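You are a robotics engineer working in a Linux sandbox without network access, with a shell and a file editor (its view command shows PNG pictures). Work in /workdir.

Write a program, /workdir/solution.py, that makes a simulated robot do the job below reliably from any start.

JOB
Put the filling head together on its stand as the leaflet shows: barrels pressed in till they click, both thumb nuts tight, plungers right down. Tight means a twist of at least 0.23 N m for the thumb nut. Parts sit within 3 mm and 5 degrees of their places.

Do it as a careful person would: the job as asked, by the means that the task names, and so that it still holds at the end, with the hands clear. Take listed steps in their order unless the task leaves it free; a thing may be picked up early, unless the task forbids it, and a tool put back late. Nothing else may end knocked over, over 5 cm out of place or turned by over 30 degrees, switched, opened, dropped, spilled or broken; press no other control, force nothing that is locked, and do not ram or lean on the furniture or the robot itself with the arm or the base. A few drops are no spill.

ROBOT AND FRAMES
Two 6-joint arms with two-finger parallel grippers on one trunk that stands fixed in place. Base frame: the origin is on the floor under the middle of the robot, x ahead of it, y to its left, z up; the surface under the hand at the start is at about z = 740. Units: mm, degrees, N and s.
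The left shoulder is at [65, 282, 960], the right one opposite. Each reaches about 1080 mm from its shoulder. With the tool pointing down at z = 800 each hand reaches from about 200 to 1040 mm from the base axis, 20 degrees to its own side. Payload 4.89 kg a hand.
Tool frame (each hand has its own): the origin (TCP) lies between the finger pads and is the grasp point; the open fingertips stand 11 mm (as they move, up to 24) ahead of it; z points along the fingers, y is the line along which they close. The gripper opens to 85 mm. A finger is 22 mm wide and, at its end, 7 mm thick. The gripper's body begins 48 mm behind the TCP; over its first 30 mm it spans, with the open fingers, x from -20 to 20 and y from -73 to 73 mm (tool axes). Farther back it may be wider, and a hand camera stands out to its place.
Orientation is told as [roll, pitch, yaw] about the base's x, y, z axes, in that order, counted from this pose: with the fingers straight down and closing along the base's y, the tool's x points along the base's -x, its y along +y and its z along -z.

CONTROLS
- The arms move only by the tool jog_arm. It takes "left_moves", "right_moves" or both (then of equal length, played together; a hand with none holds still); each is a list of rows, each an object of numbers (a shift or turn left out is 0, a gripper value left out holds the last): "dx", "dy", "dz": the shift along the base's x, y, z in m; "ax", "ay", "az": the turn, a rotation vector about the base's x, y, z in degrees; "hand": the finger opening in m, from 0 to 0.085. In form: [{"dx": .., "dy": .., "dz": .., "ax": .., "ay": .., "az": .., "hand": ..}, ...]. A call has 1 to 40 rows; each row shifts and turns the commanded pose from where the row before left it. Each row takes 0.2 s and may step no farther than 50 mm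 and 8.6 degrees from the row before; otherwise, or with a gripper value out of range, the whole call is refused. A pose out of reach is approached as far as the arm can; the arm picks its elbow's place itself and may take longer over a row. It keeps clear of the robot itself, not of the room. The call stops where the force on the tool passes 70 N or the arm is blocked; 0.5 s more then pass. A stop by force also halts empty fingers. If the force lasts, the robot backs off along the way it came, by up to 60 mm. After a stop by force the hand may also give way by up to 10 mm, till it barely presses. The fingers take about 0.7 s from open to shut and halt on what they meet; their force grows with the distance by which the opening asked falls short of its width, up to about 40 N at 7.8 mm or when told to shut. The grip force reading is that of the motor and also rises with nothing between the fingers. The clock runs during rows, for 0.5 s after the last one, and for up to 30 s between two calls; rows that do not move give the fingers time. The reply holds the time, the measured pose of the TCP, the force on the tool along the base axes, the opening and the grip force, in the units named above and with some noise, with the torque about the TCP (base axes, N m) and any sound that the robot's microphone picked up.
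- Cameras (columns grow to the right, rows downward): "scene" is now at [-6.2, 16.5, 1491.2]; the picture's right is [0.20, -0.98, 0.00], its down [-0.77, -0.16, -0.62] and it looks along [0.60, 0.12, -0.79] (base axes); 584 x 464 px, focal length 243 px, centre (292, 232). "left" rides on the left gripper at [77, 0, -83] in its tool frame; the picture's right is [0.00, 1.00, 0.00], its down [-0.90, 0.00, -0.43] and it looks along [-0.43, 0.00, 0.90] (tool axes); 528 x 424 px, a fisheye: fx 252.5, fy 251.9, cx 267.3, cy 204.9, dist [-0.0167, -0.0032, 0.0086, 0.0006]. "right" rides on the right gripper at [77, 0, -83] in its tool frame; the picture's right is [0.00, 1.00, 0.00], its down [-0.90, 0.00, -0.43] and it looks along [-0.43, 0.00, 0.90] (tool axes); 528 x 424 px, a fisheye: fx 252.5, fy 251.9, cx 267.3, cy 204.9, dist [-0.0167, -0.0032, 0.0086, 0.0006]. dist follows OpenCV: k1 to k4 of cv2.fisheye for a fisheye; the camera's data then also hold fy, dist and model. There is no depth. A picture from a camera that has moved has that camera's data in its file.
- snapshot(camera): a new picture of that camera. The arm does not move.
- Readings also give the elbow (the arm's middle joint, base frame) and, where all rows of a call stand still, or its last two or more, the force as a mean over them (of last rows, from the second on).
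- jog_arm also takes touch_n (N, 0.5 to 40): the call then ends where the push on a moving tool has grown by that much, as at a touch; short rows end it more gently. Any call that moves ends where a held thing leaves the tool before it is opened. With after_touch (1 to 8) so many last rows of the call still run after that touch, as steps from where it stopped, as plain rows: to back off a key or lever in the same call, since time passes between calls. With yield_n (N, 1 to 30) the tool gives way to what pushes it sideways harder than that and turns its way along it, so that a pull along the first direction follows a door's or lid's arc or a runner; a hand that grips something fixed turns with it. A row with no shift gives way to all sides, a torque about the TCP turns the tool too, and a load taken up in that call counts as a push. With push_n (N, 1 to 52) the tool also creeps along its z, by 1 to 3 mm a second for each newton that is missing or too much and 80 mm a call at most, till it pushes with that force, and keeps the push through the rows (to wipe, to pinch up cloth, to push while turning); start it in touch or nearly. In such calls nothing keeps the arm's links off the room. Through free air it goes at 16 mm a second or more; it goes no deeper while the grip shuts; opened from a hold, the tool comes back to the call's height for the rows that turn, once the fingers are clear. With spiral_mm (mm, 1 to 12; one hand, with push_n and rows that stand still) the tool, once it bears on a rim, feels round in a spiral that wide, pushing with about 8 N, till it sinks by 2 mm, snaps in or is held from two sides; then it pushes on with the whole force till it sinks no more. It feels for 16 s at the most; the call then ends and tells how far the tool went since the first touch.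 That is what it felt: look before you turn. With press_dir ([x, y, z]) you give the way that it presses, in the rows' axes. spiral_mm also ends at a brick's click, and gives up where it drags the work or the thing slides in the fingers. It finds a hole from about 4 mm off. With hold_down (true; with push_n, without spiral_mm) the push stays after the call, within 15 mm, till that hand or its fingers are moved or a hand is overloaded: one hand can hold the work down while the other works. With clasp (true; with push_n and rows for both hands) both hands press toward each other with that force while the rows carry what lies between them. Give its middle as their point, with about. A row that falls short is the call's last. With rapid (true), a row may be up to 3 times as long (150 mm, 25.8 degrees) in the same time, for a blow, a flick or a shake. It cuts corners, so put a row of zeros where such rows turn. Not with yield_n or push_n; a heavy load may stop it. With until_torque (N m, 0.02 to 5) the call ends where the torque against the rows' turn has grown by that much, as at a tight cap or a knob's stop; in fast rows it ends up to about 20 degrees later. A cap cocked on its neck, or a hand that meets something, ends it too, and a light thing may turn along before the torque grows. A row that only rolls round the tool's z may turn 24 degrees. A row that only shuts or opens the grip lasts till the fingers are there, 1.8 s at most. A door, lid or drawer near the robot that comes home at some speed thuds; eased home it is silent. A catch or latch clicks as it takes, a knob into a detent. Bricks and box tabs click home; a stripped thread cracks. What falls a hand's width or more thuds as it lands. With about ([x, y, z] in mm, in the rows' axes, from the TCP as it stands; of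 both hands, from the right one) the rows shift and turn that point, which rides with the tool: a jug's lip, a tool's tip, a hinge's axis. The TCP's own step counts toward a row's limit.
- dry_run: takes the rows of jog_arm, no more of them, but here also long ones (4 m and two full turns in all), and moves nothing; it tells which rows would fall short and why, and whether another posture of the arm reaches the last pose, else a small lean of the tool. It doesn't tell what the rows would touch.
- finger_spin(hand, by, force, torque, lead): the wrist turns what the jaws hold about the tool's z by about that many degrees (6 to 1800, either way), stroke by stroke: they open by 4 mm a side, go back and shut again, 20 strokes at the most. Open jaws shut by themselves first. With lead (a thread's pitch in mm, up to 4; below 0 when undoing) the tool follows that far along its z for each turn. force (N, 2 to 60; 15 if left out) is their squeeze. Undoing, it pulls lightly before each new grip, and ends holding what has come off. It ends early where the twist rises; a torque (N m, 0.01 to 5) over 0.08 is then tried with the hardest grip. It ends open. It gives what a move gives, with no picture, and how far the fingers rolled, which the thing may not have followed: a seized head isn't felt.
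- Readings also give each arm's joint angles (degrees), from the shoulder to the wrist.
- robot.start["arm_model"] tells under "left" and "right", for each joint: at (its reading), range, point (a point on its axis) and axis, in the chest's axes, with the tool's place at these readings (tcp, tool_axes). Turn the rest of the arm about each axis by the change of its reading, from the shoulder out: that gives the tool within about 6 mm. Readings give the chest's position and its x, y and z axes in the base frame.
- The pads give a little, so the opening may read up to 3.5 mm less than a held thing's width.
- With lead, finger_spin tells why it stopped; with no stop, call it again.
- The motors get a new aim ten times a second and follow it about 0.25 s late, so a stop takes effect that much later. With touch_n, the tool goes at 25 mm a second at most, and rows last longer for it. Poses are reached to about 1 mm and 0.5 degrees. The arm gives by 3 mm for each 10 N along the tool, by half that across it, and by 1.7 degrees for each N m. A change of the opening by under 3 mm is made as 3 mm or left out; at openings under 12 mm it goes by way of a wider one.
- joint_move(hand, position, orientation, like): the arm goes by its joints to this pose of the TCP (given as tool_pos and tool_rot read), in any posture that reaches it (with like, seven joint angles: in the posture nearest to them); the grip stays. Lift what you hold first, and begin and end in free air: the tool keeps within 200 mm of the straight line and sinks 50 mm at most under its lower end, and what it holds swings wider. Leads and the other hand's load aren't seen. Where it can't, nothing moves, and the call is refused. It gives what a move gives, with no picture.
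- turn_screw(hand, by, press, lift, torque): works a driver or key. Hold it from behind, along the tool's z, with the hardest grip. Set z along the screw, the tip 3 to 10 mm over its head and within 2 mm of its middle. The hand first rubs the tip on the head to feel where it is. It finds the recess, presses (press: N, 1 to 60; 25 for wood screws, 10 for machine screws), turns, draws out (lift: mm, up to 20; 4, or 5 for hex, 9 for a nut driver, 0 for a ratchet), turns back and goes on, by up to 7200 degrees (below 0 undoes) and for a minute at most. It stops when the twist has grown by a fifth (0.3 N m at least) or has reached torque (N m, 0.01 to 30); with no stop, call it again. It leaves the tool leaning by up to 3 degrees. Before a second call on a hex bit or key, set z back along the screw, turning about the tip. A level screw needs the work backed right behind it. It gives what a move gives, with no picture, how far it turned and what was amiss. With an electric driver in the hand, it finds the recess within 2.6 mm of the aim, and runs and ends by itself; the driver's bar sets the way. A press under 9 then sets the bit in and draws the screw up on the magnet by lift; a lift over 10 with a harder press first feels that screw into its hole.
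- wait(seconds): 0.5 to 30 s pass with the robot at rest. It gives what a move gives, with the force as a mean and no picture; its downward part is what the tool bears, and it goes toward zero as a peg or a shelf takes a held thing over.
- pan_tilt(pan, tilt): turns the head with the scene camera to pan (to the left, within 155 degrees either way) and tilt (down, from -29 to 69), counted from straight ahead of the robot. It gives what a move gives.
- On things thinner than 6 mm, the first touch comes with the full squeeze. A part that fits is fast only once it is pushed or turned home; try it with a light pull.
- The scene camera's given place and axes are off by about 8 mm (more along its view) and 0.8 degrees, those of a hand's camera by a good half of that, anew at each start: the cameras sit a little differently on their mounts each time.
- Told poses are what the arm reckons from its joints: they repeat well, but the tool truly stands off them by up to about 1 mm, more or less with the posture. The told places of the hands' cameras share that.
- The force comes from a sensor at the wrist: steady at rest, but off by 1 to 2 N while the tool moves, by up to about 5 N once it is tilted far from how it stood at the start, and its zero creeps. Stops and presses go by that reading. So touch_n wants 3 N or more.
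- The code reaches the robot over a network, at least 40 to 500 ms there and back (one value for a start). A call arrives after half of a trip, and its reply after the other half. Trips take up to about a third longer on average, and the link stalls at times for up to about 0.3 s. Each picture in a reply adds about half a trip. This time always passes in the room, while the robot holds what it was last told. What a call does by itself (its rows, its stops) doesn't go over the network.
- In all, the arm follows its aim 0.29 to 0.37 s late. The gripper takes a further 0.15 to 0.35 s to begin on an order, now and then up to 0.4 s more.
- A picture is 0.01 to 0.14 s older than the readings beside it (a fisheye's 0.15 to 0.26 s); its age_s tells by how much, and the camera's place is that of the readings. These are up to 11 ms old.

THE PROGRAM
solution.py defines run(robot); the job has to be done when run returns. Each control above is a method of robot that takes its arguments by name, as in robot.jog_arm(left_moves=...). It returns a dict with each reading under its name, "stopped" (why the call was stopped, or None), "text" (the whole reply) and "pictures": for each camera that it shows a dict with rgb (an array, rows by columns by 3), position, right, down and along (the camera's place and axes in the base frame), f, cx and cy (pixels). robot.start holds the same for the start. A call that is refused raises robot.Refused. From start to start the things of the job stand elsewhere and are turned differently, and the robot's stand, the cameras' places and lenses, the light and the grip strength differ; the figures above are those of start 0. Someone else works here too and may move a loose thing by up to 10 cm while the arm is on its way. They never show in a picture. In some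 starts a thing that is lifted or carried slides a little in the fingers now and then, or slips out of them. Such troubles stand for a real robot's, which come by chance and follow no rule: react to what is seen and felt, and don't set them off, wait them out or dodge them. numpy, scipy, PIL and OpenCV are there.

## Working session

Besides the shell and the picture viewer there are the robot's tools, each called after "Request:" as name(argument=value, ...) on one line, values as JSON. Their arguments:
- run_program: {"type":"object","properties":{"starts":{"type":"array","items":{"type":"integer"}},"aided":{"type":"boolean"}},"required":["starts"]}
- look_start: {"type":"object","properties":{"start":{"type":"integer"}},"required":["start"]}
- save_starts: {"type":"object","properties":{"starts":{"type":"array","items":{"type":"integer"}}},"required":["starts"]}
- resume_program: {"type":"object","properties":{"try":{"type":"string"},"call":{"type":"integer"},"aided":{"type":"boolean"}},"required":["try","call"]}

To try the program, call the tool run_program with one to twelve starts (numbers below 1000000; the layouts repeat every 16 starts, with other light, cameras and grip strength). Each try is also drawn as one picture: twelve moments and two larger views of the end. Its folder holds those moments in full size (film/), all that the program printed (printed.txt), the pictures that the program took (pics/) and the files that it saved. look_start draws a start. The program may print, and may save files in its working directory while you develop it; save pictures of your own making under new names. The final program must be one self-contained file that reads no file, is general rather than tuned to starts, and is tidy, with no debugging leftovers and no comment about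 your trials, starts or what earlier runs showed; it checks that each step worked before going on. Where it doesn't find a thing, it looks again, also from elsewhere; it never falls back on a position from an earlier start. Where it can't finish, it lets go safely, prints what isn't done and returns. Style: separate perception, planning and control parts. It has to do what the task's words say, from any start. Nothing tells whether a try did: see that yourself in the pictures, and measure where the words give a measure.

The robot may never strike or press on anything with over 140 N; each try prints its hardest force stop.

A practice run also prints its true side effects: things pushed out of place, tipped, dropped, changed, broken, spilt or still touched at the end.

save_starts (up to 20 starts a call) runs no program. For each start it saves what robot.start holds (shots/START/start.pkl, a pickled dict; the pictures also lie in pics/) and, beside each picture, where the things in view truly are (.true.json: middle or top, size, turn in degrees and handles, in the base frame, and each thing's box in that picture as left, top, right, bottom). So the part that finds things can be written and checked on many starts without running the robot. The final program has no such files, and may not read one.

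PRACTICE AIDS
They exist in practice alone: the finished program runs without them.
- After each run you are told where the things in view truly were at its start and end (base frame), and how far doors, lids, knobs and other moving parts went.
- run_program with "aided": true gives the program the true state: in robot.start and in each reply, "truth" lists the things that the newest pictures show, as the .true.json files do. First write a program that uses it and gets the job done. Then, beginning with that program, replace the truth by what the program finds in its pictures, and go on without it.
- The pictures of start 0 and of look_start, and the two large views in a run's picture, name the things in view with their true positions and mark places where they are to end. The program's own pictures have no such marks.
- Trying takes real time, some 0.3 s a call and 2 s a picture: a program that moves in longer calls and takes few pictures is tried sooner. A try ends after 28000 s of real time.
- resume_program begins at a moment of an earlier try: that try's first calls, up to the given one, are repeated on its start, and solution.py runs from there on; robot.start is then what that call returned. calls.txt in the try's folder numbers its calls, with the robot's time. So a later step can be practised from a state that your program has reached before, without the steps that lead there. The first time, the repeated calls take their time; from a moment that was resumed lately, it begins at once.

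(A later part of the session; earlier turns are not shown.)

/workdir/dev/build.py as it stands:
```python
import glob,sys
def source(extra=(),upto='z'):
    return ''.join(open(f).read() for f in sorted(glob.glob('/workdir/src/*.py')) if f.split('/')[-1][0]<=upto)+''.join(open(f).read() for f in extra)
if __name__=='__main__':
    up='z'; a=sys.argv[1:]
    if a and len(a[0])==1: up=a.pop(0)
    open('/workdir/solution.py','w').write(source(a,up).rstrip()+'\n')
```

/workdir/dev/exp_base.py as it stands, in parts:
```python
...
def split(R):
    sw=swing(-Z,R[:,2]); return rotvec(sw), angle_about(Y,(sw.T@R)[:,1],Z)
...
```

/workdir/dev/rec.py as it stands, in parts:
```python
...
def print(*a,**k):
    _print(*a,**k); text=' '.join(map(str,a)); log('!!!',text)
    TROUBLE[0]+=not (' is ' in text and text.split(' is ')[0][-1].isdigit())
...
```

```bash
cd /workdir && python3 dev/build.py && python3 - <<'E'
import ast,re,collections
s=open('solution.py').read(); t=ast.parse(s)
names=collections.Counter(re.findall(r'[A-Za-z_]\w*',re.sub(r'""".*?"""|#.*?$','',s,flags=re.S|re.M)))
defs=set()
for n in ast.walk(t):
    if isinstance(n,(ast.FunctionDef,ast.ClassDef)): defs.add(n.name)
    if isinstance(n,ast.Name) and isinstance(n.ctx,ast.Store): defs.add(n.id)
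    if isinstance(n,ast.Attribute) and isinstance(n.ctx,ast.Store): defs.add(n.attr)
    if isinstance(n,ast.alias): defs.add((n.asname or n.name))
    if isinstance(n,ast.arg): defs.add(n.arg)
print('once:',[d for d in defs if names[d]<2])
for f in ast.walk(t):
    if isinstance(f,ast.FunctionDef):
        st={n.id for n in ast.walk(f) if isinstance(n,ast.Name) and isinstance(n.ctx,ast.Store)}|{a.arg for a in f.args.args}
        ld={n.id for n in ast.walk(f) if isinstance(n,ast.Name) and isinstance(n.ctx,ast.Load)}
        u=st-ld-{'_','self'}
        if u: print(f.name,u)
L=s.split('\n'); print(len(L),'long:',[(i+1,len(l)) for i,l in enumerate(L) if len(l)>125]); print('>120:',sum(len(l)>120 for l in L))
print(re.findall(r'open\(|pickle|truth|import .*',s)); print(re.findall(r'\n\n\n\n+',s).__len__())
E
cat src/a_math.py | sed -n 30,250p
```

```text
once: ['run', '__mul__']
_edges {'eye'}
2539 long: [(99, 126), (402, 127), (979, 126), (1129, 127), (1593, 127), (1603, 126), (1885, 127), (2063, 126)]
>120: 35
['import heapq', 'import namedtuple', 'import contextmanager', 'import copy', 'import cached_property, lru_cache', 'import chain, islice, product', 'import cv2', 'import numpy as np', 'import gaussian_filter, map_coordinates', 'import Rotation']
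0
def unit(v):
    v = np.asarray(v, float)
    return v / (norm(v)[..., None] + 1e-12)


def cross(a, b):
    return np.array([a[1] * b[2] - a[2] * b[1], a[2] * b[0] - a[0] * b[2], a[0] * b[1] - a[1] * b[0]])


def turn(rotation_vector):
    return cv2.Rodrigues(np.radians(np.asarray(rotation_vector, float)))[0]


def rotvec(matrix):
    return Rotation.from_matrix(matrix).as_rotvec(degrees=True)


def heading(deg):
    return np.array([np.cos(np.radians(deg)), np.sin(np.radians(deg)), 0.0])


def bearing(v):
    return float(np.degrees(np.arctan2(v[1], v[0])))


def angle(a, b):
    return float(np.degrees(np.arctan2(norm(cross(a, b)), np.dot(a, b))))


def angle_about(a, b, axis):
    return float(np.degrees(np.arctan2(cross(a, b) @ axis, a @ b - (a @ axis) * (b @ axis))))


def wrap(deg):
    return (deg + 180.0) % 360.0 - 180.0


def swing(a, b):
    """The shortest rotation that takes direction a to direction b."""
    axis = cross(a, b)
    return turn((unit(axis) if norm(axis) > 1e-9 else axes_along(a)[:, 0]) * angle(a, b))


def axes_from(z, y):
    """Right-handed axes (as columns) with this z and, as nearly as can be, this y."""
    z = unit(z)
    x = unit(cross(y, z))
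    return np.column_stack([x, cross(z, x), z])


def axes_along(z):
    return axes_from(z, Y if abs(unit(z)[1]) < 0.8 else X)


def spread(half, spacing):
    """Evenly spaced values that fill the span from -half to half, about so far apart."""
    count = max(1, int(round(2 * half / spacing)))
    return ((np.arange(count) + 0.5) / count * 2 - 1) * half


def grid(*values):
    return np.stack(np.meshgrid(*values, indexing="ij"), axis=-1).reshape(-1, len(values))


def directions(middle, reach, spacing):
    """Directions, about so many degrees apart, within that angle of the middle one."""
    depth = 1 - np.cos(np.radians(reach))
    count = int(2 * np.pi * depth / np.radians(spacing) ** 2)
    z, phase = 1 - depth * (np.arange(count) + 0.5) / count, np.arange(count) * np.pi * (3 - np.sqrt(5))
    return np.column_stack([np.sqrt(1 - z * z) * np.cos(phase), np.sqrt(1 - z * z) * np.sin(phase), z]) @ axes_along(middle).T


class Pose:
    """A rigid placement: position p, and axes as the columns of R."""

    def __init__(self, p=(0, 0, 0), R=None):
        self.p = np.array(p, float)
        self.R = np.eye(3) if R is None else np.array(R, float)

    def __mul__(self, other):
        return Pose(self.p + self.R @ other.p, self.R @ other.R)

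    def inverse(self):
        return Pose(-self.R.T @ self.p, self.R.T)

    def to_world(self, points):
        return np.asarray(points, float) @ self.R.T + self.p

    def to_local(self, points):
        return (np.asarray(points, float) - self.p) @ self.R

    def shifted(self, shift):
        return Pose(self.p + shift, self.R)

    def nudged(self, step):
        """Moved by step[:3] and turned by step[3:], both in its own axes."""
        return self * Pose(step[:3], turn(step[3:6]))

    @property
    def axis(self):
        return self.R[:, 2]


class Solid:
    """A convex body about its middle; half holds its half sizes along its own axes."""

    def __init__(self, pose, half):
        self.pose, self.half = pose, np.array(half, float)

    def moved(self, pose):
        return type(self)(pose * self.pose, self.half)

    def grown(self, margin):
        return type(self)(self.pose, self.half + margin)

    @cached_property
    def corners(self):
        return self.pose.to_world(grid(*[(-1, 1)] * 3) * self.half)

    def distance(self, points):
        """From each point to the surface; below zero inside."""
        excess = self._excess(self.pose.to_local(points))
        return norm(np.maximum(excess, 0)) + np.minimum(excess.max(axis=-1), 0)

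    def entry(self, eye, rays):
        """How many lengths of each ray lie between the eye and the body; infinite where it misses."""
        near, far = self._span(self.pose.to_local(eye), rays @ self.pose.R + 1e-12)
        return np.where((near < far) & (far > 0), near, np.inf)

    def edges(self, eye, spacing):
        """Points on its edges and outline as seen from the eye, and the edges' directions there."""
        points, tangents = self._edges(self.pose.to_local(eye), spacing)
        return self.pose.to_world(points), tangents @ self.pose.R.T


class Box(Solid):
    def _excess(self, points):
        return np.abs(points) - self.half

    def _span(self, eye, rays):
        a, b = (-self.half - eye) / rays, (self.half - eye) / rays
        return np.minimum(a, b).max(axis=-1), np.maximum(a, b).min(axis=-1)

    def _edges(self, eye, spacing):
        lines = [grid(*[spread(h, spacing) if k == along else (-h, h) for k, h in enumerate(self.half)])
                 for along in range(3)]
        return np.vstack(lines), np.repeat(np.eye(3), [len(line) for line in lines], axis=0)

    def skin(self, spacing):
        points = grid(*[np.linspace(-h, h, int(np.ceil(2 * h / spacing)) + 1) for h in self.half])
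        return self.pose.to_world(points[self._excess(points).max(axis=1) > -1e-6])


class Cylinder(Solid):
    def _excess(self, points):
        return np.stack([norm(points[..., :2]) - self.half[0], np.abs(points[..., 2]) - self.half[2]], axis=-1)

    def _span(self, eye, rays):
        radius, _, length = self.half
        (x, y, z), (dx, dy, dz) = np.moveaxis(eye, -1, 0), np.moveaxis(rays, -1, 0)
        a, b = dx * dx + dy * dy, dx * x + dy * y
        root = np.sqrt(np.maximum(b * b - a * (x * x + y * y - radius ** 2), 0))
        low, high = (-length - z) / dz, (length - z) / dz
        return (np.maximum((-b - root) / a, np.minimum(low, high)),
                np.minimum((-b + root) / a, np.maximum(low, high)))

    def _ring(self, spacing):
        phase = np.radians(spread(180, min(45, np.degrees(spacing / self.half[0]))))
        return np.column_stack([np.cos(phase), np.sin(phase), 0 * phase])

    def _edges(self, eye, spacing):
        radius, _, length = self.half
        ring, heights = self._ring(spacing), np.outer(spread(length, spacing), Z)
        aside = np.degrees(np.arccos(min(1.0, radius / (norm(eye[:2]) + 1e-9))))
        rims = [radius * ring + end * length * Z for end in (-1, 1)]
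        flanks = [heights + radius * heading(bearing(eye) + side * aside) for side in (-1, 1)]
        return np.vstack(rims + flanks), np.vstack([np.cross(Z, ring)] * 2 + [np.tile(Z, (2 * len(heights), 1))])

    def skin(self, spacing):
        radius, _, length = self.half
        heights = np.linspace(-length, length, int(np.ceil(2 * length / spacing)) + 1)
        wall = [radius * self._ring(spacing) + z * Z for z in heights]
        caps = [r * self._ring(spacing * radius / r) + z * Z
                for r in np.arange(radius - spacing, 1, -spacing) for z in (-length, length)]
        return self.pose.to_world(np.vstack(wall + caps))


def block(x, y, half_x, half_y, bottom, top):
    return Box(Pose([x, y, (bottom + top) / 2]), [half_x, half_y, (top - bottom) / 2])


def post(x, y, radius, bottom, top):
    return Cylinder(Pose([x, y, (bottom + top) / 2]), [radius, radius, (top - bottom) / 2])


def placed(solids, pose):
    return [solid.moved(pose) for solid in solids]


def unhidden(points, eye, solids):
    """Which points the eye sees past the solids; one that lies on a solid's surface counts as seen."""
    rays = points - eye
    limit = 1 - 0.6 / norm(rays)
    seen = np.ones(len(points), bool)
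    for solid in solids:
        seen &= solid.grown(-0.05).entry(eye, rays) > limit
    return seen


def robust_step(residuals, values, prior, spreads, scale):
    """Improves the values of a nearly linear least-squares problem that has outliers and a Gaussian prior."""
    errors = residuals(values)
    slopes = np.column_stack([(residuals(values + 0.01 * e) - errors) / 0.01 for e in np.eye(len(values))])
    stiffness, step = (scale / np.asarray(spreads, float)) ** 2, np.zeros(len(values))
    for width in scale * np.array([4, 3, 2, 1.5, 1, 1, 1, 1]):
        weighted = slopes / (1 + ((errors + slopes @ step) / width) ** 2)[:, None]
        step = np.linalg.solve(weighted.T @ slopes + np.diag(stiffness),
                               -weighted.T @ errors - stiffness * (values - prior))
    return values + step
```

```bash
cd /workdir && cat src/c_camera.py src/d_station.py
```

```text
# ======================================================================================================
# Perception: cameras and colours
# ======================================================================================================

TABLE_COLOUR = np.array([0.235, 0.330, 0.435])


class Camera:
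    """The fisheye camera on one hand: its lens, its place on the tool and its colour balance."""

    def __init__(self, picture, tool):
        self.size = picture["rgb"].shape[1::-1]
        self.focal = np.array([picture["f"], picture["fy"]])
        self.centre = np.array([picture["cx"], picture["cy"]])
        self.distortion = np.r_[np.asarray(picture["dist"])[::-1], 1]
        told = Pose(picture["position"], axes_from(picture["along"], picture["down"]))
        self.mount = tool.inverse() * told
        self.arm_error = np.zeros(3)
        self.gains, self.table_level = np.ones(3), 380.0
        offsets = (grid(*map(np.arange, self.size)) - self.centre) / self.focal
        angles = np.linspace(0, 1.5, 300)
        off_axis = np.interp(norm(offsets), angles * np.polyval(self.distortion, angles ** 2), angles)[:, None]
        rays = np.hstack([unit(offsets) * np.sin(off_axis), np.cos(off_axis)])
        self.rays = rays.reshape(*self.size, 3).transpose(1, 0, 2)
        self.field = self.rays[..., 2] > np.cos(np.radians(58))

    def pixels(self, points):
        """Where points, given in the camera's axes, appear."""
        radius = norm(points[..., :2]) + 1e-9
        off_axis = np.arctan2(radius, points[..., 2])
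        bent = off_axis * np.polyval(self.distortion, np.minimum(off_axis, 1.5) ** 2)
        return points[..., :2] * (bent / radius)[..., None] * self.focal + self.centre

    def depth_map(self, solids):
        """For each pixel the distance to the nearest of the solids, which are given in the camera's axes."""
        depth = np.full(self.field.shape, np.inf)
        for solid in solids:
            outline = self.pixels(solid.edges(np.zeros(3), max(solid.half.max() / 4, 3))[0])
            low = np.clip(outline.min(axis=0) - 12, 0, self.size).astype(int)
            high = np.clip(outline.max(axis=0) + 12, 0, self.size).astype(int)
            window = slice(low[1], high[1]), slice(low[0], high[0])
            depth[window] = np.minimum(depth[window], solid.entry(np.zeros(3), self.rays[window]))
        return depth


def ramp(value, low, high):
    return np.clip((value - low) / (high - low), 0, 1)


def sample(image, pixels, how=cv2.INTER_LINEAR):
    """The image's values at the pixels; zero outside it."""
    flat = pixels.reshape(-1, 2).astype(np.float32)
    padded = np.resize(flat, (len(flat) // 1024 + 1, 1024, 2))
    values = cv2.remap(np.asarray(image, np.float32), padded, None, how).reshape(-1, *image.shape[2:])
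    return values[:len(flat)].reshape(pixels.shape[:-1] + image.shape[2:])


class View:
    """One picture, with the tool's pose, the fingers' opening and the other arm's solids when it was taken."""

    def __init__(self, camera, picture, tool, opening, other_arm=()):
        self.camera, self.tool, self.opening, self.other_arm = camera, tool, opening, other_arm
        self.rgb = np.asarray(picture["rgb"], np.float32)
        self._balance()
        self.rgb = cv2.GaussianBlur(self.rgb, (0, 0), 0.7)

    @property
    def pose(self):
        return self.tool.shifted(self.camera.arm_error) * self.camera.mount

    def project(self, points):
        return self.camera.pixels(self.pose.to_local(points))

    def _balance(self):
        """Takes the camera's colour cast out by the table's blue, where enough of that is in view."""
        rays = self.camera.rays[::4, ::4] @ self.pose.R.T
        colours = cv2.blur(self.rgb, (3, 3))[::4, ::4][rays[..., 2] < -0.4]
        red, green, blue = colours.T
        colours = colours[(blue > 1.3 * red) & (blue > 1.1 * green) & (blue > 60) & (blue < 245)]
        if len(colours) > 1000:
            self.camera.gains = TABLE_COLOUR / np.median(colours / colours.sum(axis=1, keepdims=True), axis=0)
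            self.camera.table_level = float(np.median(colours.sum(axis=1)))
        self.rgb, self.table_level = self.rgb * self.camera.gains.astype(np.float32), self.camera.table_level

    def depth_map(self, solids):
        return self.camera.depth_map(placed(solids, self.pose.inverse()))

    def hand_solids(self, margin):
        return [solid.grown(margin) for solid in finger_solids(round(self.opening)) + PALM_SOLIDS[:2]]

    def clear_of_hand(self, margin):
        """Mask of the pixels that show the room, and not the gripper or the lens's rim."""
        solids = placed(self.hand_solids(margin), self.camera.mount.inverse())
        return self.camera.field & np.isinf(self.camera.depth_map(solids))

    @cached_property
    def hand_depth(self):
        """The distance to the robot's own body for each pixel, and zero outside the lens's field."""
        depth = self.camera.depth_map(placed(self.hand_solids(0.5), self.camera.mount.inverse()))
        return np.where(self.camera.field, np.minimum(depth, self.depth_map(self.other_arm)), 0).astype(np.float32)

    def sees(self, points, slack=0):
        return sample(self.hand_depth, self.project(points), cv2.INTER_NEAREST) > norm(points - self.pose.p) - slack

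    def colour(self, kind):
        """For each pixel, from 0 to 1, how much it looks like that kind of part; with None, like the table."""
        rgb = cv2.medianBlur(self.rgb, 5) if kind is PLATE else self.rgb
        total = rgb.sum(axis=2)
        red, green, blue = np.moveaxis(rgb / (total[..., None] + 20), 2, 0)
        if kind is NOZZLE:
            pale = ramp(green - np.maximum(red, blue), 0.03, 0.05)
            return np.maximum(ramp(green - blue, -0.04, 0.02) * ramp(green - red, 0.09, 0.15), pale)
        if kind is BARREL:
            amber = (ramp(red - blue, 0.005, 0.035) * ramp(green - blue, 0.20, 0.15) * ramp(red - green, 0.16, 0.12)
                     * ramp(red - green, -0.015, 0.005))
            return cv2.morphologyEx(amber, cv2.MORPH_CLOSE, np.ones((5, 5)))
        if kind is NUT:
            brass = ramp(green - blue, 0.05, 0.11) * ramp(red - green, -0.12, -0.07) * ramp(red - green, 0.22, 0.17)
            glare, shade = ramp(total, 560, 620), ramp(blue - green, 0.06, 0.03) * ramp(total, 300, 240)
            return np.maximum(brass, 0.6 * np.maximum(glare, shade))
        if kind is PLUNGER:
            return ramp(red - green, 0.07, 0.14) * ramp(green - blue, 0.09, 0.05)
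        if kind is PLATE:
            level = total / self.table_level
            dark = np.maximum(ramp(level, 0.85, 0.62) * ramp(green - red, 0.075, 0.055), ramp(level, 0.36, 0.28))
            return dark * ramp(blue - green, -0.01, 0.055)
        return ramp(blue - red, 0.06, 0.11) * ramp(blue - green, 0.0, 0.03) * ramp(green - red, 0.03, 0.05)


class EdgeMatch:
    """Points on a model's edges, and where those edges are found in one view."""

    STEP = 0.25

    def __init__(self, view, points, tangents, usable):
        """The points are where the edges are expected; usable masks the pixels that may be searched."""
        self.view = view
        pixels = view.project(points)
        along = view.project(points + 0.5 * tangents) - pixels
        self.index = np.flatnonzero((sample(usable, pixels) > 0.99) & (norm(along) > 0.08))
        self.pixels = pixels[self.index]
        self.normals = unit(along[self.index]) @ [[0, 1], [-1, 0]]

    def keep(self, mask):
        self.index, self.pixels, self.normals = self.index[mask], self.pixels[mask], self.normals[mask]

    def _contrast(self, reach):
        offsets = np.arange(-reach - 0.5, reach + 0.6, self.STEP)
        line = sample(self.view.rgb, self.pixels[:, None] + offsets[:, None] * self.normals[:, None], cv2.INTER_CUBIC)
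        return offsets[2:-2], norm(line[:, 4:] - line[:, :-4])

    def slide(self, reach):
        """Shifts all points together to where they lie on the most edges."""
        offsets, contrast = self._contrast(1.5 * reach)
        shifts = grid(*[np.arange(-reach, reach + 0.1, 0.75)] * 2)
        columns = np.round((self.normals @ shifts.T - offsets[0]) / self.STEP).astype(int)
        support = np.take_along_axis(np.sqrt(np.minimum(contrast, 60)), columns, axis=1)
        self.pixels = self.pixels + shifts[support.sum(axis=0).argmax()]

    def snap(self, reach, least=10):
        """Moves each point across its edge onto the nearest strong step in the picture, or drops it."""
        offsets, contrast = self._contrast(reach)
        before, middle, after = contrast[:, :-2], contrast[:, 1:-1], contrast[:, 2:]
        merit = middle * (middle > after) * (middle >= before) * np.exp(-0.5 * (offsets[1:-1] / reach) ** 2)
        best = np.arange(len(merit)), merit.argmax(axis=1)
        fine = (before[best] - after[best]) / (before[best] - 2 * middle[best] + after[best] - 1e-6) / 2
        self.pixels = self.pixels + (offsets[best[1] + 1] + self.STEP * fine)[:, None] * self.normals
        self.keep(merit[best] > least)

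    def errors(self, points, pose):
        """In pixels across the edges, for these model points seen by the camera at this pose."""
        shown = self.view.camera.pixels(pose.to_local(points[self.index]))
        return np.sum((shown - self.pixels) * self.normals, axis=1)


def visible_edges(shape, eye, hiders, spacing):
    points, tangents = map(np.vstack, zip(*[solid.edges(eye, spacing) for solid in shape.solids + shape.holes]))
    seen = unhidden(points, eye, hiders)
    return points[seen], tangents[seen]


def fit_edges(shape, pose, views, hiders, spreads, reaches, spacing, pivot=None):
    """Refines the pose of a body, whose shape is given in its own frame, on its edges.

    The spreads tell how far it may be off, in shifts along and turns about the axes of pivot.
    Returns the pose and the share of the expected edges that are found in their places.
    """
    pivot = pivot or pose
    offset, values, share = pivot.inverse() * pose, np.zeros(6), 0.0

    def residuals(trial):
        to_body = (pivot.nudged(trial) * offset).inverse()
        return np.concatenate([match.errors(points, to_body * match.view.pose) for match, points in found])

    for reach in reaches:
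        found, expected = [], 10
        for view in views:
            points, tangents = visible_edges(shape, pose.to_local(view.pose.p), shape.solids, spacing)
            shown = pose.to_world(points)
            seen = unhidden(shown, view.pose.p, hiders) & view.sees(shown)
            match = EdgeMatch(view, shown[seen], tangents[seen] @ pose.R.T, view.camera.field)
            if len(match.index) > 5:
                expected += len(match.index)
                match.snap(reach)
                found.append((match, points[seen]))
        if found:
            values = robust_step(residuals, values, 0, spreads, 0.4 + reach / 8)
            pose, share = pivot.nudged(values) * offset, np.exp(-(residuals(values) / 0.8) ** 2).sum() / expected
    return pose, share
# ======================================================================================================
# Perception: the station
# ======================================================================================================

FAR = 1e4


class TableMap:
    """A grid on the table, seen from above."""

    def __init__(self, frame, low, high, cell):
        self.frame, self.cell = frame, cell
        self.xs, self.ys = (np.arange(a, b, cell) for a, b in zip(low, high))
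        self.shape = len(self.xs), len(self.ys)

    def points(self, height):
        return self.frame.to_world(grid(self.xs, self.ys, [height])).reshape(*self.shape, 3)

    def place(self, index):
        return self.frame.to_world([self.xs[index[0]], self.ys[index[1]], 0])


def find_station_roughly(views):
    """The station's frame to within a centimetre or so, and a score near 1 where the match is good."""
    cell = 5.0
    table = TableMap(Pose([0, 0, TABLE_HEIGHT]), (150, -750), (1150, 750), cell)
    tops = [solid for solid in FIXED_SOLIDS + [Box(PLATE_REST, [18, 108, 4])] if solid.half[:2].prod() > 900]
    heights = [0] + [solid.pose.p[2] + solid.half[2] for solid in tops]
    masks = [view.clear_of_hand(8) for view in views]
    signs = [mask * (1 - 2 * view.colour(None)) for view, mask in zip(views, masks)]
    layers = []
    for height in heights:
        pixels = [view.project(table.points(height)) for view in views]
        layers.append(sum(map(sample, signs, pixels)) / np.maximum(1, sum(map(sample, masks, pixels))))
    patch = TableMap(Pose(), (-350, -350), (351, 351), cell).points(0)
    best = -np.inf, None
    for yaw in range(-45, 46, 3):
        local = patch @ turn(yaw * Z)
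        gaps = np.array([solid.distance(local + solid.pose.p[2] * Z) for solid in tops])
        around = ((gaps.min(axis=0) > 8) & (gaps.min(axis=0) < 35)).astype(float)
        kernels = [-around / around.sum()] + list((gaps < 0) / np.sum(gaps < 0))
        score = sum(cv2.filter2D(layer, -1, kernel, borderType=cv2.BORDER_CONSTANT)
                    for layer, kernel in zip(layers, kernels))
        if score.max() > best[0]:
            best = score.max(), Pose(table.place(np.unravel_index(score.argmax(), score.shape)), turn(yaw * Z))
    return best[1], best[0]


def calibrate(views, rough):
    """Fits the station's frame and the cameras' mounts to the fixtures' edges.

    Returns the frame and, for the worse camera, the share of the expected edges that lie within a pixel.
    """
    cameras = list(dict.fromkeys(view.camera for view in views))
    mounts = [camera.mount for camera in cameras]
    spreads = [30, 30, 1, 5] + [7, 7, 7, 0.5, 0.5, 0.5, 0.4, 0.4, 0.4] * len(cameras)
    values = np.zeros(len(spreads))

    def apply(trial):
        for camera, mount, own in zip(cameras, mounts, trial[4:].reshape(-1, 9)):
            camera.mount, camera.arm_error = mount.nudged(own), own[6:]
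        return rough.nudged(np.r_[trial[:3], 0, 0, trial[3]])

    def residuals(trial):
        frame = apply(trial)
        return np.concatenate([match.errors(points, frame.inverse() * match.view.pose) for match, points, _ in found])

    for slide, reach in ((15, 2), (8, 2), (4, 2), (0, 2), (0, 1.5)):
        station, found = apply(values), []
        usable = {camera: next(view for view in views if view.camera is camera).clear_of_hand(2 + slide / 3)
                  for camera in cameras}
        for view, fixture in product(views, LANDMARKS):
            points, tangents = visible_edges(fixture, station.to_local(view.pose.p), FIXED_SOLIDS, 5)
            match = EdgeMatch(view, station.to_world(points), tangents @ station.R.T, usable[view.camera])
            expected = len(match.index)
            if expected > 40:
                if slide:
                    match.slide(slide)
                match.snap(reach)
                found.append((match, points, expected))
        if not found:
            return rough, 0.0
        values = robust_step(residuals, values, 0, spreads, 0.4 + slide / 12)
    station, tally = apply(values), {camera: np.array([0, 1]) for camera in cameras}
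    for match, points, expected in found:
        tally[match.view.camera] += np.sum(np.abs(match.errors(points, station.inverse() * match.view.pose)) < 1), expected
    return station, min(hits / expected for hits, expected in tally.values())


class Evidence:
    """What some views show of one kind's colour (None: the table's), where nothing known hides or explains it."""

    def __init__(self, kind, views, scene, without=(), margin=0):
        self.kind, self.hiders = kind, [solid.grown(margin) for solid in scene.solids(without)]
        twins = [solid.moved(part.pose).grown(1.5) for part in scene.parts
                 if part.kind is kind and part not in without for solid in kind.painted]
        self.layers = {view: self._layer(view, twins) for view in views}

    def _layer(self, view, twins):
        depth = np.minimum(np.minimum(view.depth_map(self.hiders), view.hand_depth), FAR)
        return np.dstack([2 * view.colour(self.kind) - 1, depth * np.isinf(view.depth_map(twins))]).astype(np.float32)

    def doubt_beyond(self, top):
        """Takes the colour for no sign of the part where it shows before the room, beyond this top of a table."""
        for view, layer in self.layers.items():
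            beyond = np.isinf(view.depth_map([top])) & (layer[..., 1] == FAR)
            layer[beyond, 0] = np.minimum(layer[beyond, 0], 0)

    def of(self, views):
        """The same, from these views alone."""
        part = copy(self)
        part.layers = {view: self.layers[view] for view in views}
        return part

    def votes(self, points):
        """For each point the sum of the views' votes, from -1 to 1 each, and how many views see it."""
        total, count = np.zeros((2,) + points.shape[:-1])
        for view, layer in self.layers.items():
            local = view.pose.to_local(points)
            vote, depth = np.moveaxis(sample(layer, view.camera.pixels(local), cv2.INTER_NEAREST), -1, 0)
            seen = depth > norm(local) - 3
            total += vote * seen
            count += seen
        return total, count


def table_bounds(table, bare):
    """The rectangle (low and high corner, in the station's frame) in which the table's top shows."""
    bare = cv2.morphologyEx(bare.astype(np.uint8), cv2.MORPH_OPEN, np.ones((5, 5)))
    xs, ys = table.xs[bare.sum(axis=1) * table.cell > 150], table.ys[bare.sum(axis=0) * table.cell > 150]
    return np.array([[xs.min(), ys.min()], [xs.max(), ys.max()]])


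def find_leaflets(scene, views, table, covered):
    """Tent cards, from their footprints among the covered cells, each then fitted to its edges."""
    patch = TableMap(Pose(), (-260, -260), (261, 261), table.cell).points(0)
    footprint = block(0, 0, LEAFLET_HALF_DEPTH, LEAFLET_HALF_WIDTH, -99, 99)
    covered, solids = covered.astype(np.float32), []
    for _ in range(2):
        best = 0.9, None
        for yaw in range(-40, 41, 2):
            local = patch @ turn(yaw * Z)
            gap = footprint.distance(local)
            border = (np.abs(gap) < 20) & (local[..., 0] < 50)
            inner, outer = border & (gap < 0), border & (gap > 0)
            kernel = 0.5 * inner / inner.sum() + 0.5 * (gap < 0) / np.sum(gap < 0) - outer / outer.sum()
            score = cv2.filter2D(covered, -1, kernel, borderType=cv2.BORDER_CONSTANT)
            if score.max() > best[0]:
                place = table.place(np.unravel_index(score.argmax(), score.shape))
                best = score.max(), Pose(place, scene.station.R @ turn(yaw * Z))
        if best[1] is None:
            break
        covered[footprint.moved(best[1]).distance(table.points(0)) < 10] = 0
        pose, _ = fit_edges(LEAFLET, best[1], views, scene.fixtures, [5, 5, 0.01, 0.01, 0.01, 1.5], (5, 3), 12)
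        solids += placed(LEAFLET.solids, pose)
    return solids


def find_surroundings(scene, views):
    """Enters the table's extent, the wall behind it and the leaflets into the scene."""
    table = TableMap(scene.station, (-500, -900), (500, 700), 4.0)
    total, count = Evidence(None, views, scene).votes(table.points(0))
    bare = total + count > 1.5
    scene.bounds = table_bounds(table, total > 0.7 * count + 0.1)
    on_table = (table.xs <= scene.bounds[1, 0])[:, None] & (table.ys <= scene.bounds[1, 1])
    wall = block(scene.bounds[1, 0] + 50, 0, 50, 1500, 0, 1500).moved(scene.station)
    scene.surroundings = [wall] + find_leaflets(scene, views, table, (1.0 - 2 * bare) * (count > 0) * on_table)


def find_clutter(scene, views):
    """Enters a box over each patch of the table that something unknown covers."""
    table = TableMap(scene.station, scene.bounds[0] + 25, scene.bounds[1] - 25, 4.0)
    points = table.points(0)
    total, count = Evidence(None, views, scene, margin=4).votes(points)
    covered = (total + count < 0.5) & (count > 1)
    for card in scene.surroundings[1:]:
        covered &= card.distance(points) > 110 * (card.pose.to_local(points)[..., 0] * card.pose.axis[0] > 0) + 12
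    covered = cv2.morphologyEx(covered.astype(np.uint8), cv2.MORPH_OPEN, np.ones((4, 4)))
    scene.clutter = []
    for column, row, columns, rows, _ in cv2.connectedComponentsWithStats(covered)[2][1:]:
        half = np.array([rows, columns]) * table.cell / 2
        box = block(table.xs[row] + half[0] - 2, table.ys[column] + half[1] - 2, *(half + 3), 0, 85)
        scene.clutter.append(box.moved(scene.station))


def align_to_stand(view, scene, without=()):
    """Takes the arm's error out of a view, so that the stand and the parts fitted to it appear in their places."""
    fitted = [part for part in scene.parts if part.seat is not None]
    solids = [solid for part in fitted for solid in placed(part.kind.looks.solids, scene.station.inverse() * part.pose)]
    pose, _ = fit_edges(Shape(STAND.solids + solids, STAND.holes), scene.station, [view],
                        scene.part_solids(fitted + list(without)), [0.25] * 3 + [1e-3] * 3, (2, 1.5), 4)
    view.tool = view.tool.shifted(scene.station.p - pose.p)
    return view
```

```bash
cd /workdir && sed -n 1,119p src/m_grips.py; sed -n 346,367p src/m_grips.py; awk 'length>125{print FILENAME":"FNR": "$0}' src/*.py
```

```text
# ======================================================================================================
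# Planning: grips, picks and placements
# ======================================================================================================

Grip = namedtuple("Grip", "tool width fits cost")
Pick = namedtuple("Pick", "hand part grip tool opening approach lift")
Placement = namedtuple("Placement", "tool short retreat")
Push = namedtuple("Push", "hand part tool shift")

TIGHTEST = 0.4
RELEASE = 4.5
NOZZLE_GUIDED = 12
PUSHING_LEANS = 0, -15, 15, -30, 30, -45


def slanted(width, slant, bite, low, flipped):
    """The tool in the frame of a part whose axis it grips across, pointing toward the part's x.

    slant: the angle between the fingers and the part's downward axis.
    bite: how far the pads' leading corner reaches past that axis; low: the height of their lower corner.
    """
    sine, cosine = np.sin(np.radians(slant)), np.cos(np.radians(slant))
    along = np.array([sine, 0, -cosine])
    tip = np.array([bite - PAD_HALF_WIDTH * abs(cosine), 0, low + PAD_HALF_WIDTH * sine])
    return Pose(tip - fingertip(width) * along, axes_from(along, -Y if flipped else Y))


def contact_length(solid, held):
    """Over what length of its axis the pads touch this solid of a part that has that pose in the tool."""
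    x, _, z = held.to_world(solid.pose.p + np.outer(spread(solid.half[2], 0.5), Z)).T
    tip = fingertip(2 * solid.half[0])
    return 0.5 * np.sum((np.abs(x) < PAD_HALF_WIDTH) & (z < tip) & (z > tip - PAD_LENGTH))


def plate_grips(flipped):
    """Grips across the plate: square and deep, or with the fingertips just over its lowest edge, however it leans."""
    for aside, roll in product((0, -30, 30, -70, 70, -100, 100), range(-90, 91, 6)):
        axes = turn(roll * Y)
        width, lowest = np.ptp(PLATE.skin @ axes[:, 0]), -PLATE.height(axes)
        leaning = [(lowest + 1.3, 2), (lowest + 3, 3)] if abs(roll) < 60 else [(-3, 2), (4, 2)]
        for low, cost in leaning if roll else [(-11.5, 0), (-7, 1.5), (-2.7, 2.5)]:
            tool = Pose(aside * Y, axes @ turn(90 * Z)) * slanted(width, 0, PAD_HALF_WIDTH, low, flipped)
            yield Grip(tool, width, roll == 0 and abs(aside) < 50, cost + abs(aside) / 20 + abs(roll) / 30)


def body_grips(kind, flipped):
    """Grips on the body of a round part: along its axis, and across it at a slant."""
    from_above, *from_aside = {NOZZLE: (12.5, 12.5, 16, 7), BARREL: (14, 4, -8, 16, -20, 26, -34),
                               NUT: (-4.5, -7.5, -10, -11.5, -2), PLUNGER: (38, 38, 43)}[kind]
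    yield Grip(slanted(kind.width, 0, PAD_HALF_WIDTH, from_above, flipped), kind.width, True, 0)
    for slant, shallow, low in product((20, 35, 45, 55, 65, 78, 90, 110, 125, 140), (0, 3, kind.width / 2 - 5), from_aside):
        tool = slanted(kind.width, slant, kind.width / 2 - 1.3 - shallow, low, flipped)
        contact = contact_length(kind.body, tool.inverse())
        cost = min(abs(slant - 50) / 15, 3) + 0.4 * shallow + 0.25 * max(0, 14 - contact) + abs(low - from_aside[0]) / 30
        if contact >= 6:
            yield Grip(tool, kind.width, slant <= 65 and shallow <= 3 and kind is not NUT, cost)


def fetching_grips(kind, flipped):
    """Grips that only serve to get a round part out of a tight place: by its thin places, from below, by its ends."""
    thin = {NOZZLE: [(12, 90, -12.5), (12, 105, -12), (12, 120, -11)],
            PLUNGER: [(16, 90, -7), (16, 60, 0), (16, 120, -6), (16, 90, -67), (16, 60, -60), (16, 120, -63)]}
    for (width, slant, low), bite in product(thin.get(kind, []), (9, 6, 4)):
        yield Grip(slanted(width, slant, bite, low, flipped), width, False, 4.5 + (9 - bite) / 2)
    for top, slant, aside in product({NOZZLE: (25, 18), NUT: (7, 2)}.get(kind, []), (180, 162, 145), (0, 5)):
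        low = top - 2 * PAD_HALF_WIDTH * np.sin(np.radians(slant))
        yield Grip(slanted(kind.width, slant, PAD_HALF_WIDTH - aside, low, flipped), kind.width, False, 5 + aside / 4)
    low, high, *bites = {NOZZLE: (11, 27, -7.3), BARREL: (-40, 40, 9.3, 7, 4.5), NUT: (-8.5, 8.5, 9, 2), PLUNGER: (0, 0)}[kind]
    for bite, aside in product(bites, (0, -4, 4, -8, 8)):
        tool = Pose([bite - fingertip(high - low), aside, (low + high) / 2], axes_from(X, -Z if flipped else Z))
        yield Grip(tool, high - low, False, 5 + abs(aside) / 8 - abs(bite) / 8)


@lru_cache(maxsize=None)
def grips(kind):
    """All grips for a kind of part; fits tells whether it can be fitted to the head when held so."""
    return [grip for flipped in (False, True)
            for grip in ([*body_grips(kind, flipped), *fetching_grips(kind, flipped)] if kind.round else plate_grips(flipped))
            if not near(PALM_SOLIDS + MOUNTED_SOLIDS, grip.tool.to_local(kind.skin), 6)]


def aspects(kind, pose):
    """The frames that the part could as well be given, by its symmetry, with x about as far down as it goes."""
    ends = [pose, pose.nudged([0, 0, 0, 180, 0, 0])] if kind.reversible else [pose]
    if not kind.round:
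        return [(end, 0.0) for end in ends]
    if abs(pose.axis[2]) > 0.8:
        return [(Pose(end.p, axes_from(end.axis, heading(yaw))), 0.0) for end in ends for yaw in range(0, 360, 15)]
    level = [Pose(end.p, axes_from(end.axis, cross(Z, end.axis))) for end in ends]
    return [(end.nudged([0, 0, 0, 0, 0, spin]), abs(spin) / 8) for end in level for spin in (0, -8, 8, -16, 16, -25, 25)]


def cheapest(searches):
    """The cost and the result of the best of many searches, or None.

    Each search yields its cost so far with None as it works, and at last its whole cost with its result.
    """
    queue = [(0.0, index, None, search) for index, search in enumerate(searches)]
    while queue:
        cost, index, result, search = heapq.heappop(queue)
        if result is not None:
            return cost, result
        step = next(search, None)
        if step is not None:
            heapq.heappush(queue, (step[0], index, step[1], search))
    return None


def crowding(gap):
    """The cost of a tight place; none from 6 mm on."""
    return 12 / (min(gap, 6) + 1) - 12 / 7


def strain(arm, tool):
    """The cost of a pose that brings a joint close to its limit, or the wrist close to the robot's body."""
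    joints, limbs = arm.posture(tool)
    margin = np.abs(arm.limits - joints[:, None]).min()
    return max(0, 16 - margin) / 4 + max(0, 260 - min(end[0] for _, end, _ in limbs[1:])) / 10

        def search(cost, place, axes, short, onward):
            pose = Pose(place + kind.height(axes) * Z, axes)
            tool = pose * hand.held.inverse()
            cost += twist(hand.arm, tool) / 2 + 3 * abs(pose.axis[0] + 0.3)
            for cost, placement in search_placement(space, tool, hand.width, short, 40, cost):
                yield cost, None
                if placement and not onward:
                    yield cost, placement
                elif placement and next(trials, None) is not None:
                    with part.supposed_at(pose):
                        after = self.fitting([part], seat, placements)
                    if after:
                        yield cost + max(0, after[0] - 5), placement

        ways = [(kind.layings[0], 0, True)] * bool(seat) + [(tilt, short, False) for short in (0, 10) for tilt in kind.layings]
        for tilt, short, onward in ways:
            best = cheapest(search(cost, place, axes, short, onward) for axes in laying_axes(kind, tilt, hand.held)
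                            for cost, place in places)
            if best:
                return best[1]
        return None

src/a_math.py:99:     return np.column_stack([np.sqrt(1 - z * z) * np.cos(phase), np.sqrt(1 - z * z) * np.sin(phase), z]) @ axes_along(middle).T
src/b_models.py:152:         ready = all((earlier, index) in fitted for earlier in KINDS[:KINDS.index(kind)] for index in range(len(earlier.seats)))
src/e_parts.py:119:         inner, outer = ([sample(view.rgb, view.project(middles + side * (radii[:, None] + step) * aside)) for side in (-1, 1)]
src/e_parts.py:269:         scores = self.backing_at(lines).mean(axis=1) - 0.7 * np.maximum(self.backing_at(np.array(beside)), 0).mean(axis=(0, 2))
src/m_grips.py:68:     low, high, *bites = {NOZZLE: (11, 27, -7.3), BARREL: (-40, 40, 9.3, 7, 4.5), NUT: (-8.5, 8.5, 9, 2), PLUNGER: (0, 0)}[kind]
src/m_grips.py:78:             for grip in ([*body_grips(kind, flipped), *fetching_grips(kind, flipped)] if kind.round else plate_grips(flipped))
src/m_grips.py:360:         ways = [(kind.layings[0], 0, True)] * bool(seat) + [(tilt, short, False) for short in (0, 10) for tilt in kind.layings]
src/n_hand.py:140:         return "torque asked for" in self._call(self.robot.finger_spin, hand=self.side, by=degrees, lead=pitch, torque=torque)
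```

```bash
cd /workdir && awk 'length>120 && length<=125{print FILENAME":"FNR":"$0}' src/*.py | sed 's#src/##; s#_[a-z]*.py##'
```

```text
d:86:        tally[match.view.camera] += np.sum(np.abs(match.errors(points, station.inverse() * match.view.pose)) < 1), expected
e:114:    radii = np.max([solid.half[0] * (np.abs(heights - solid.pose.p[2]) < solid.half[2]) for solid in PLUNGER.solids], axis=0)
e:131:        pose = clearest_rod(sight.views, [Pose(knob - PLUNGER.blob[2] * axis, axes_along(axis)) for axis in axes] + [pose])
e:186:            middle = np.mean([guesses[i].to_world(kind.blob) for i in np.argsort(-scores)[:len(scores) // 9 + 1]], axis=0)
e:246:        return map_coordinates(self.backing, np.moveaxis(self.corner.to_local(points) / self.cell, -1, 0), order=0, cval=-1)
e:251:        core = np.vstack([solid.pose.to_world(grid(*[spread(half, 10) for half in solid.half])) for solid in kind.painted])
e:253:        places = [seed - axes @ (kind.blob + step * Z) for step in (spread(kind.size - 10, 10) if kind.size > 20 else [0])]
e:259:        """Poses of the plate, best first: the hull is full along them and empty round them, and both halves are borne."""
e:265:        middles = (first + second) / 2 + (second - first - 2 * half * along) * random.uniform(-0.5, 0.5, (len(along), 1))
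e:336:    aslant = best_fit(refine(sight, start, 2 * FREE) for start in (pose, climb(sight, pose, np.array([3, 3, 4, 3, 3, 0]))))
e:362:        for bar in Hull(evidence, search_area(scene, around, 5.0), scene.surroundings).bars(scene.solids() + [scene.top]):
l:67:            *[(solid.pose.p, solid.pose.R, solid.half, isinstance(solid, Cylinder), solid.corners) for solid in solids]))
l:94:        for cloud, pose in [(hand_cloud(round(opening)), tool)] + ([(part_cloud(load[0]), tool * load[1])] if load else []):
l:145:            first, last = ([pose.shifted((height - pose.p[2]) * Z)] * int(height > pose.p[2] + 15) for pose in (start, goal))
l:149:        """Lists of poses to go by: random trails that lead out from both ends, mostly with a pose in the open between."""
l:155:                    way = RANDOM.choice([Z, -trail[0].axis, unit(Z - X)]) + RANDOM.normal(0, RANDOM.choice([0, 1, 2]), 3)
l:160:            place = np.r_[RANDOM.normal((start.p + goal.p)[:2] / 2 - [80, 0], 110), self.floor + RANDOM.uniform(150, 380)]
m:51:    for slant, shallow, low in product((20, 35, 45, 55, 65, 78, 90, 110, 125, 140), (0, 3, kind.width / 2 - 5), from_aside):
m:54:        cost = min(abs(slant - 50) / 15, 3) + 0.4 * shallow + 0.25 * max(0, 14 - contact) + abs(low - from_aside[0]) / 30
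m:90:    return [(end.nudged([0, 0, 0, 0, 0, spin]), abs(spin) / 8) for end in level for spin in (0, -8, 8, -16, 16, -25, 25)]
m:126:            best = max(best, (space.gap_along(tool, 45 * unit(way), opening, enough), 45 * unit(way)), key=lambda b: b[0])
m:143:        if slips_through(space, part, stops) and all(space.gap(tool.shifted(stop), width, None, 1) > 0 for stop in stops):
m:227:    options = [turn(tilt * Y) @ end @ turn(spin * Z) for end in ends for spin in (0, 180)[:1 + (kind.round and tilt > 0)]]
o:103:            (_, legs), hand = min(filter(lambda plan: plan[0], plans), key=lambda plan: plan[0][0], default=((0, []), None))
o:181:        if hand.feel((tool.shifted(0.8 * pick.approach), 4), (tool.shifted(8 * unit(pick.approach)), 5), (tool, 1.6)) < 2:
o:299:            return "pressed in till it clicked" if hand.clicks > clicks else f"pressed with {force:.0f} N" if firm else None
o:363:            views = [align_to_stand(view, self.scene, under) for view in self.look_round(self.hands, marks, [], 3, under)]
```

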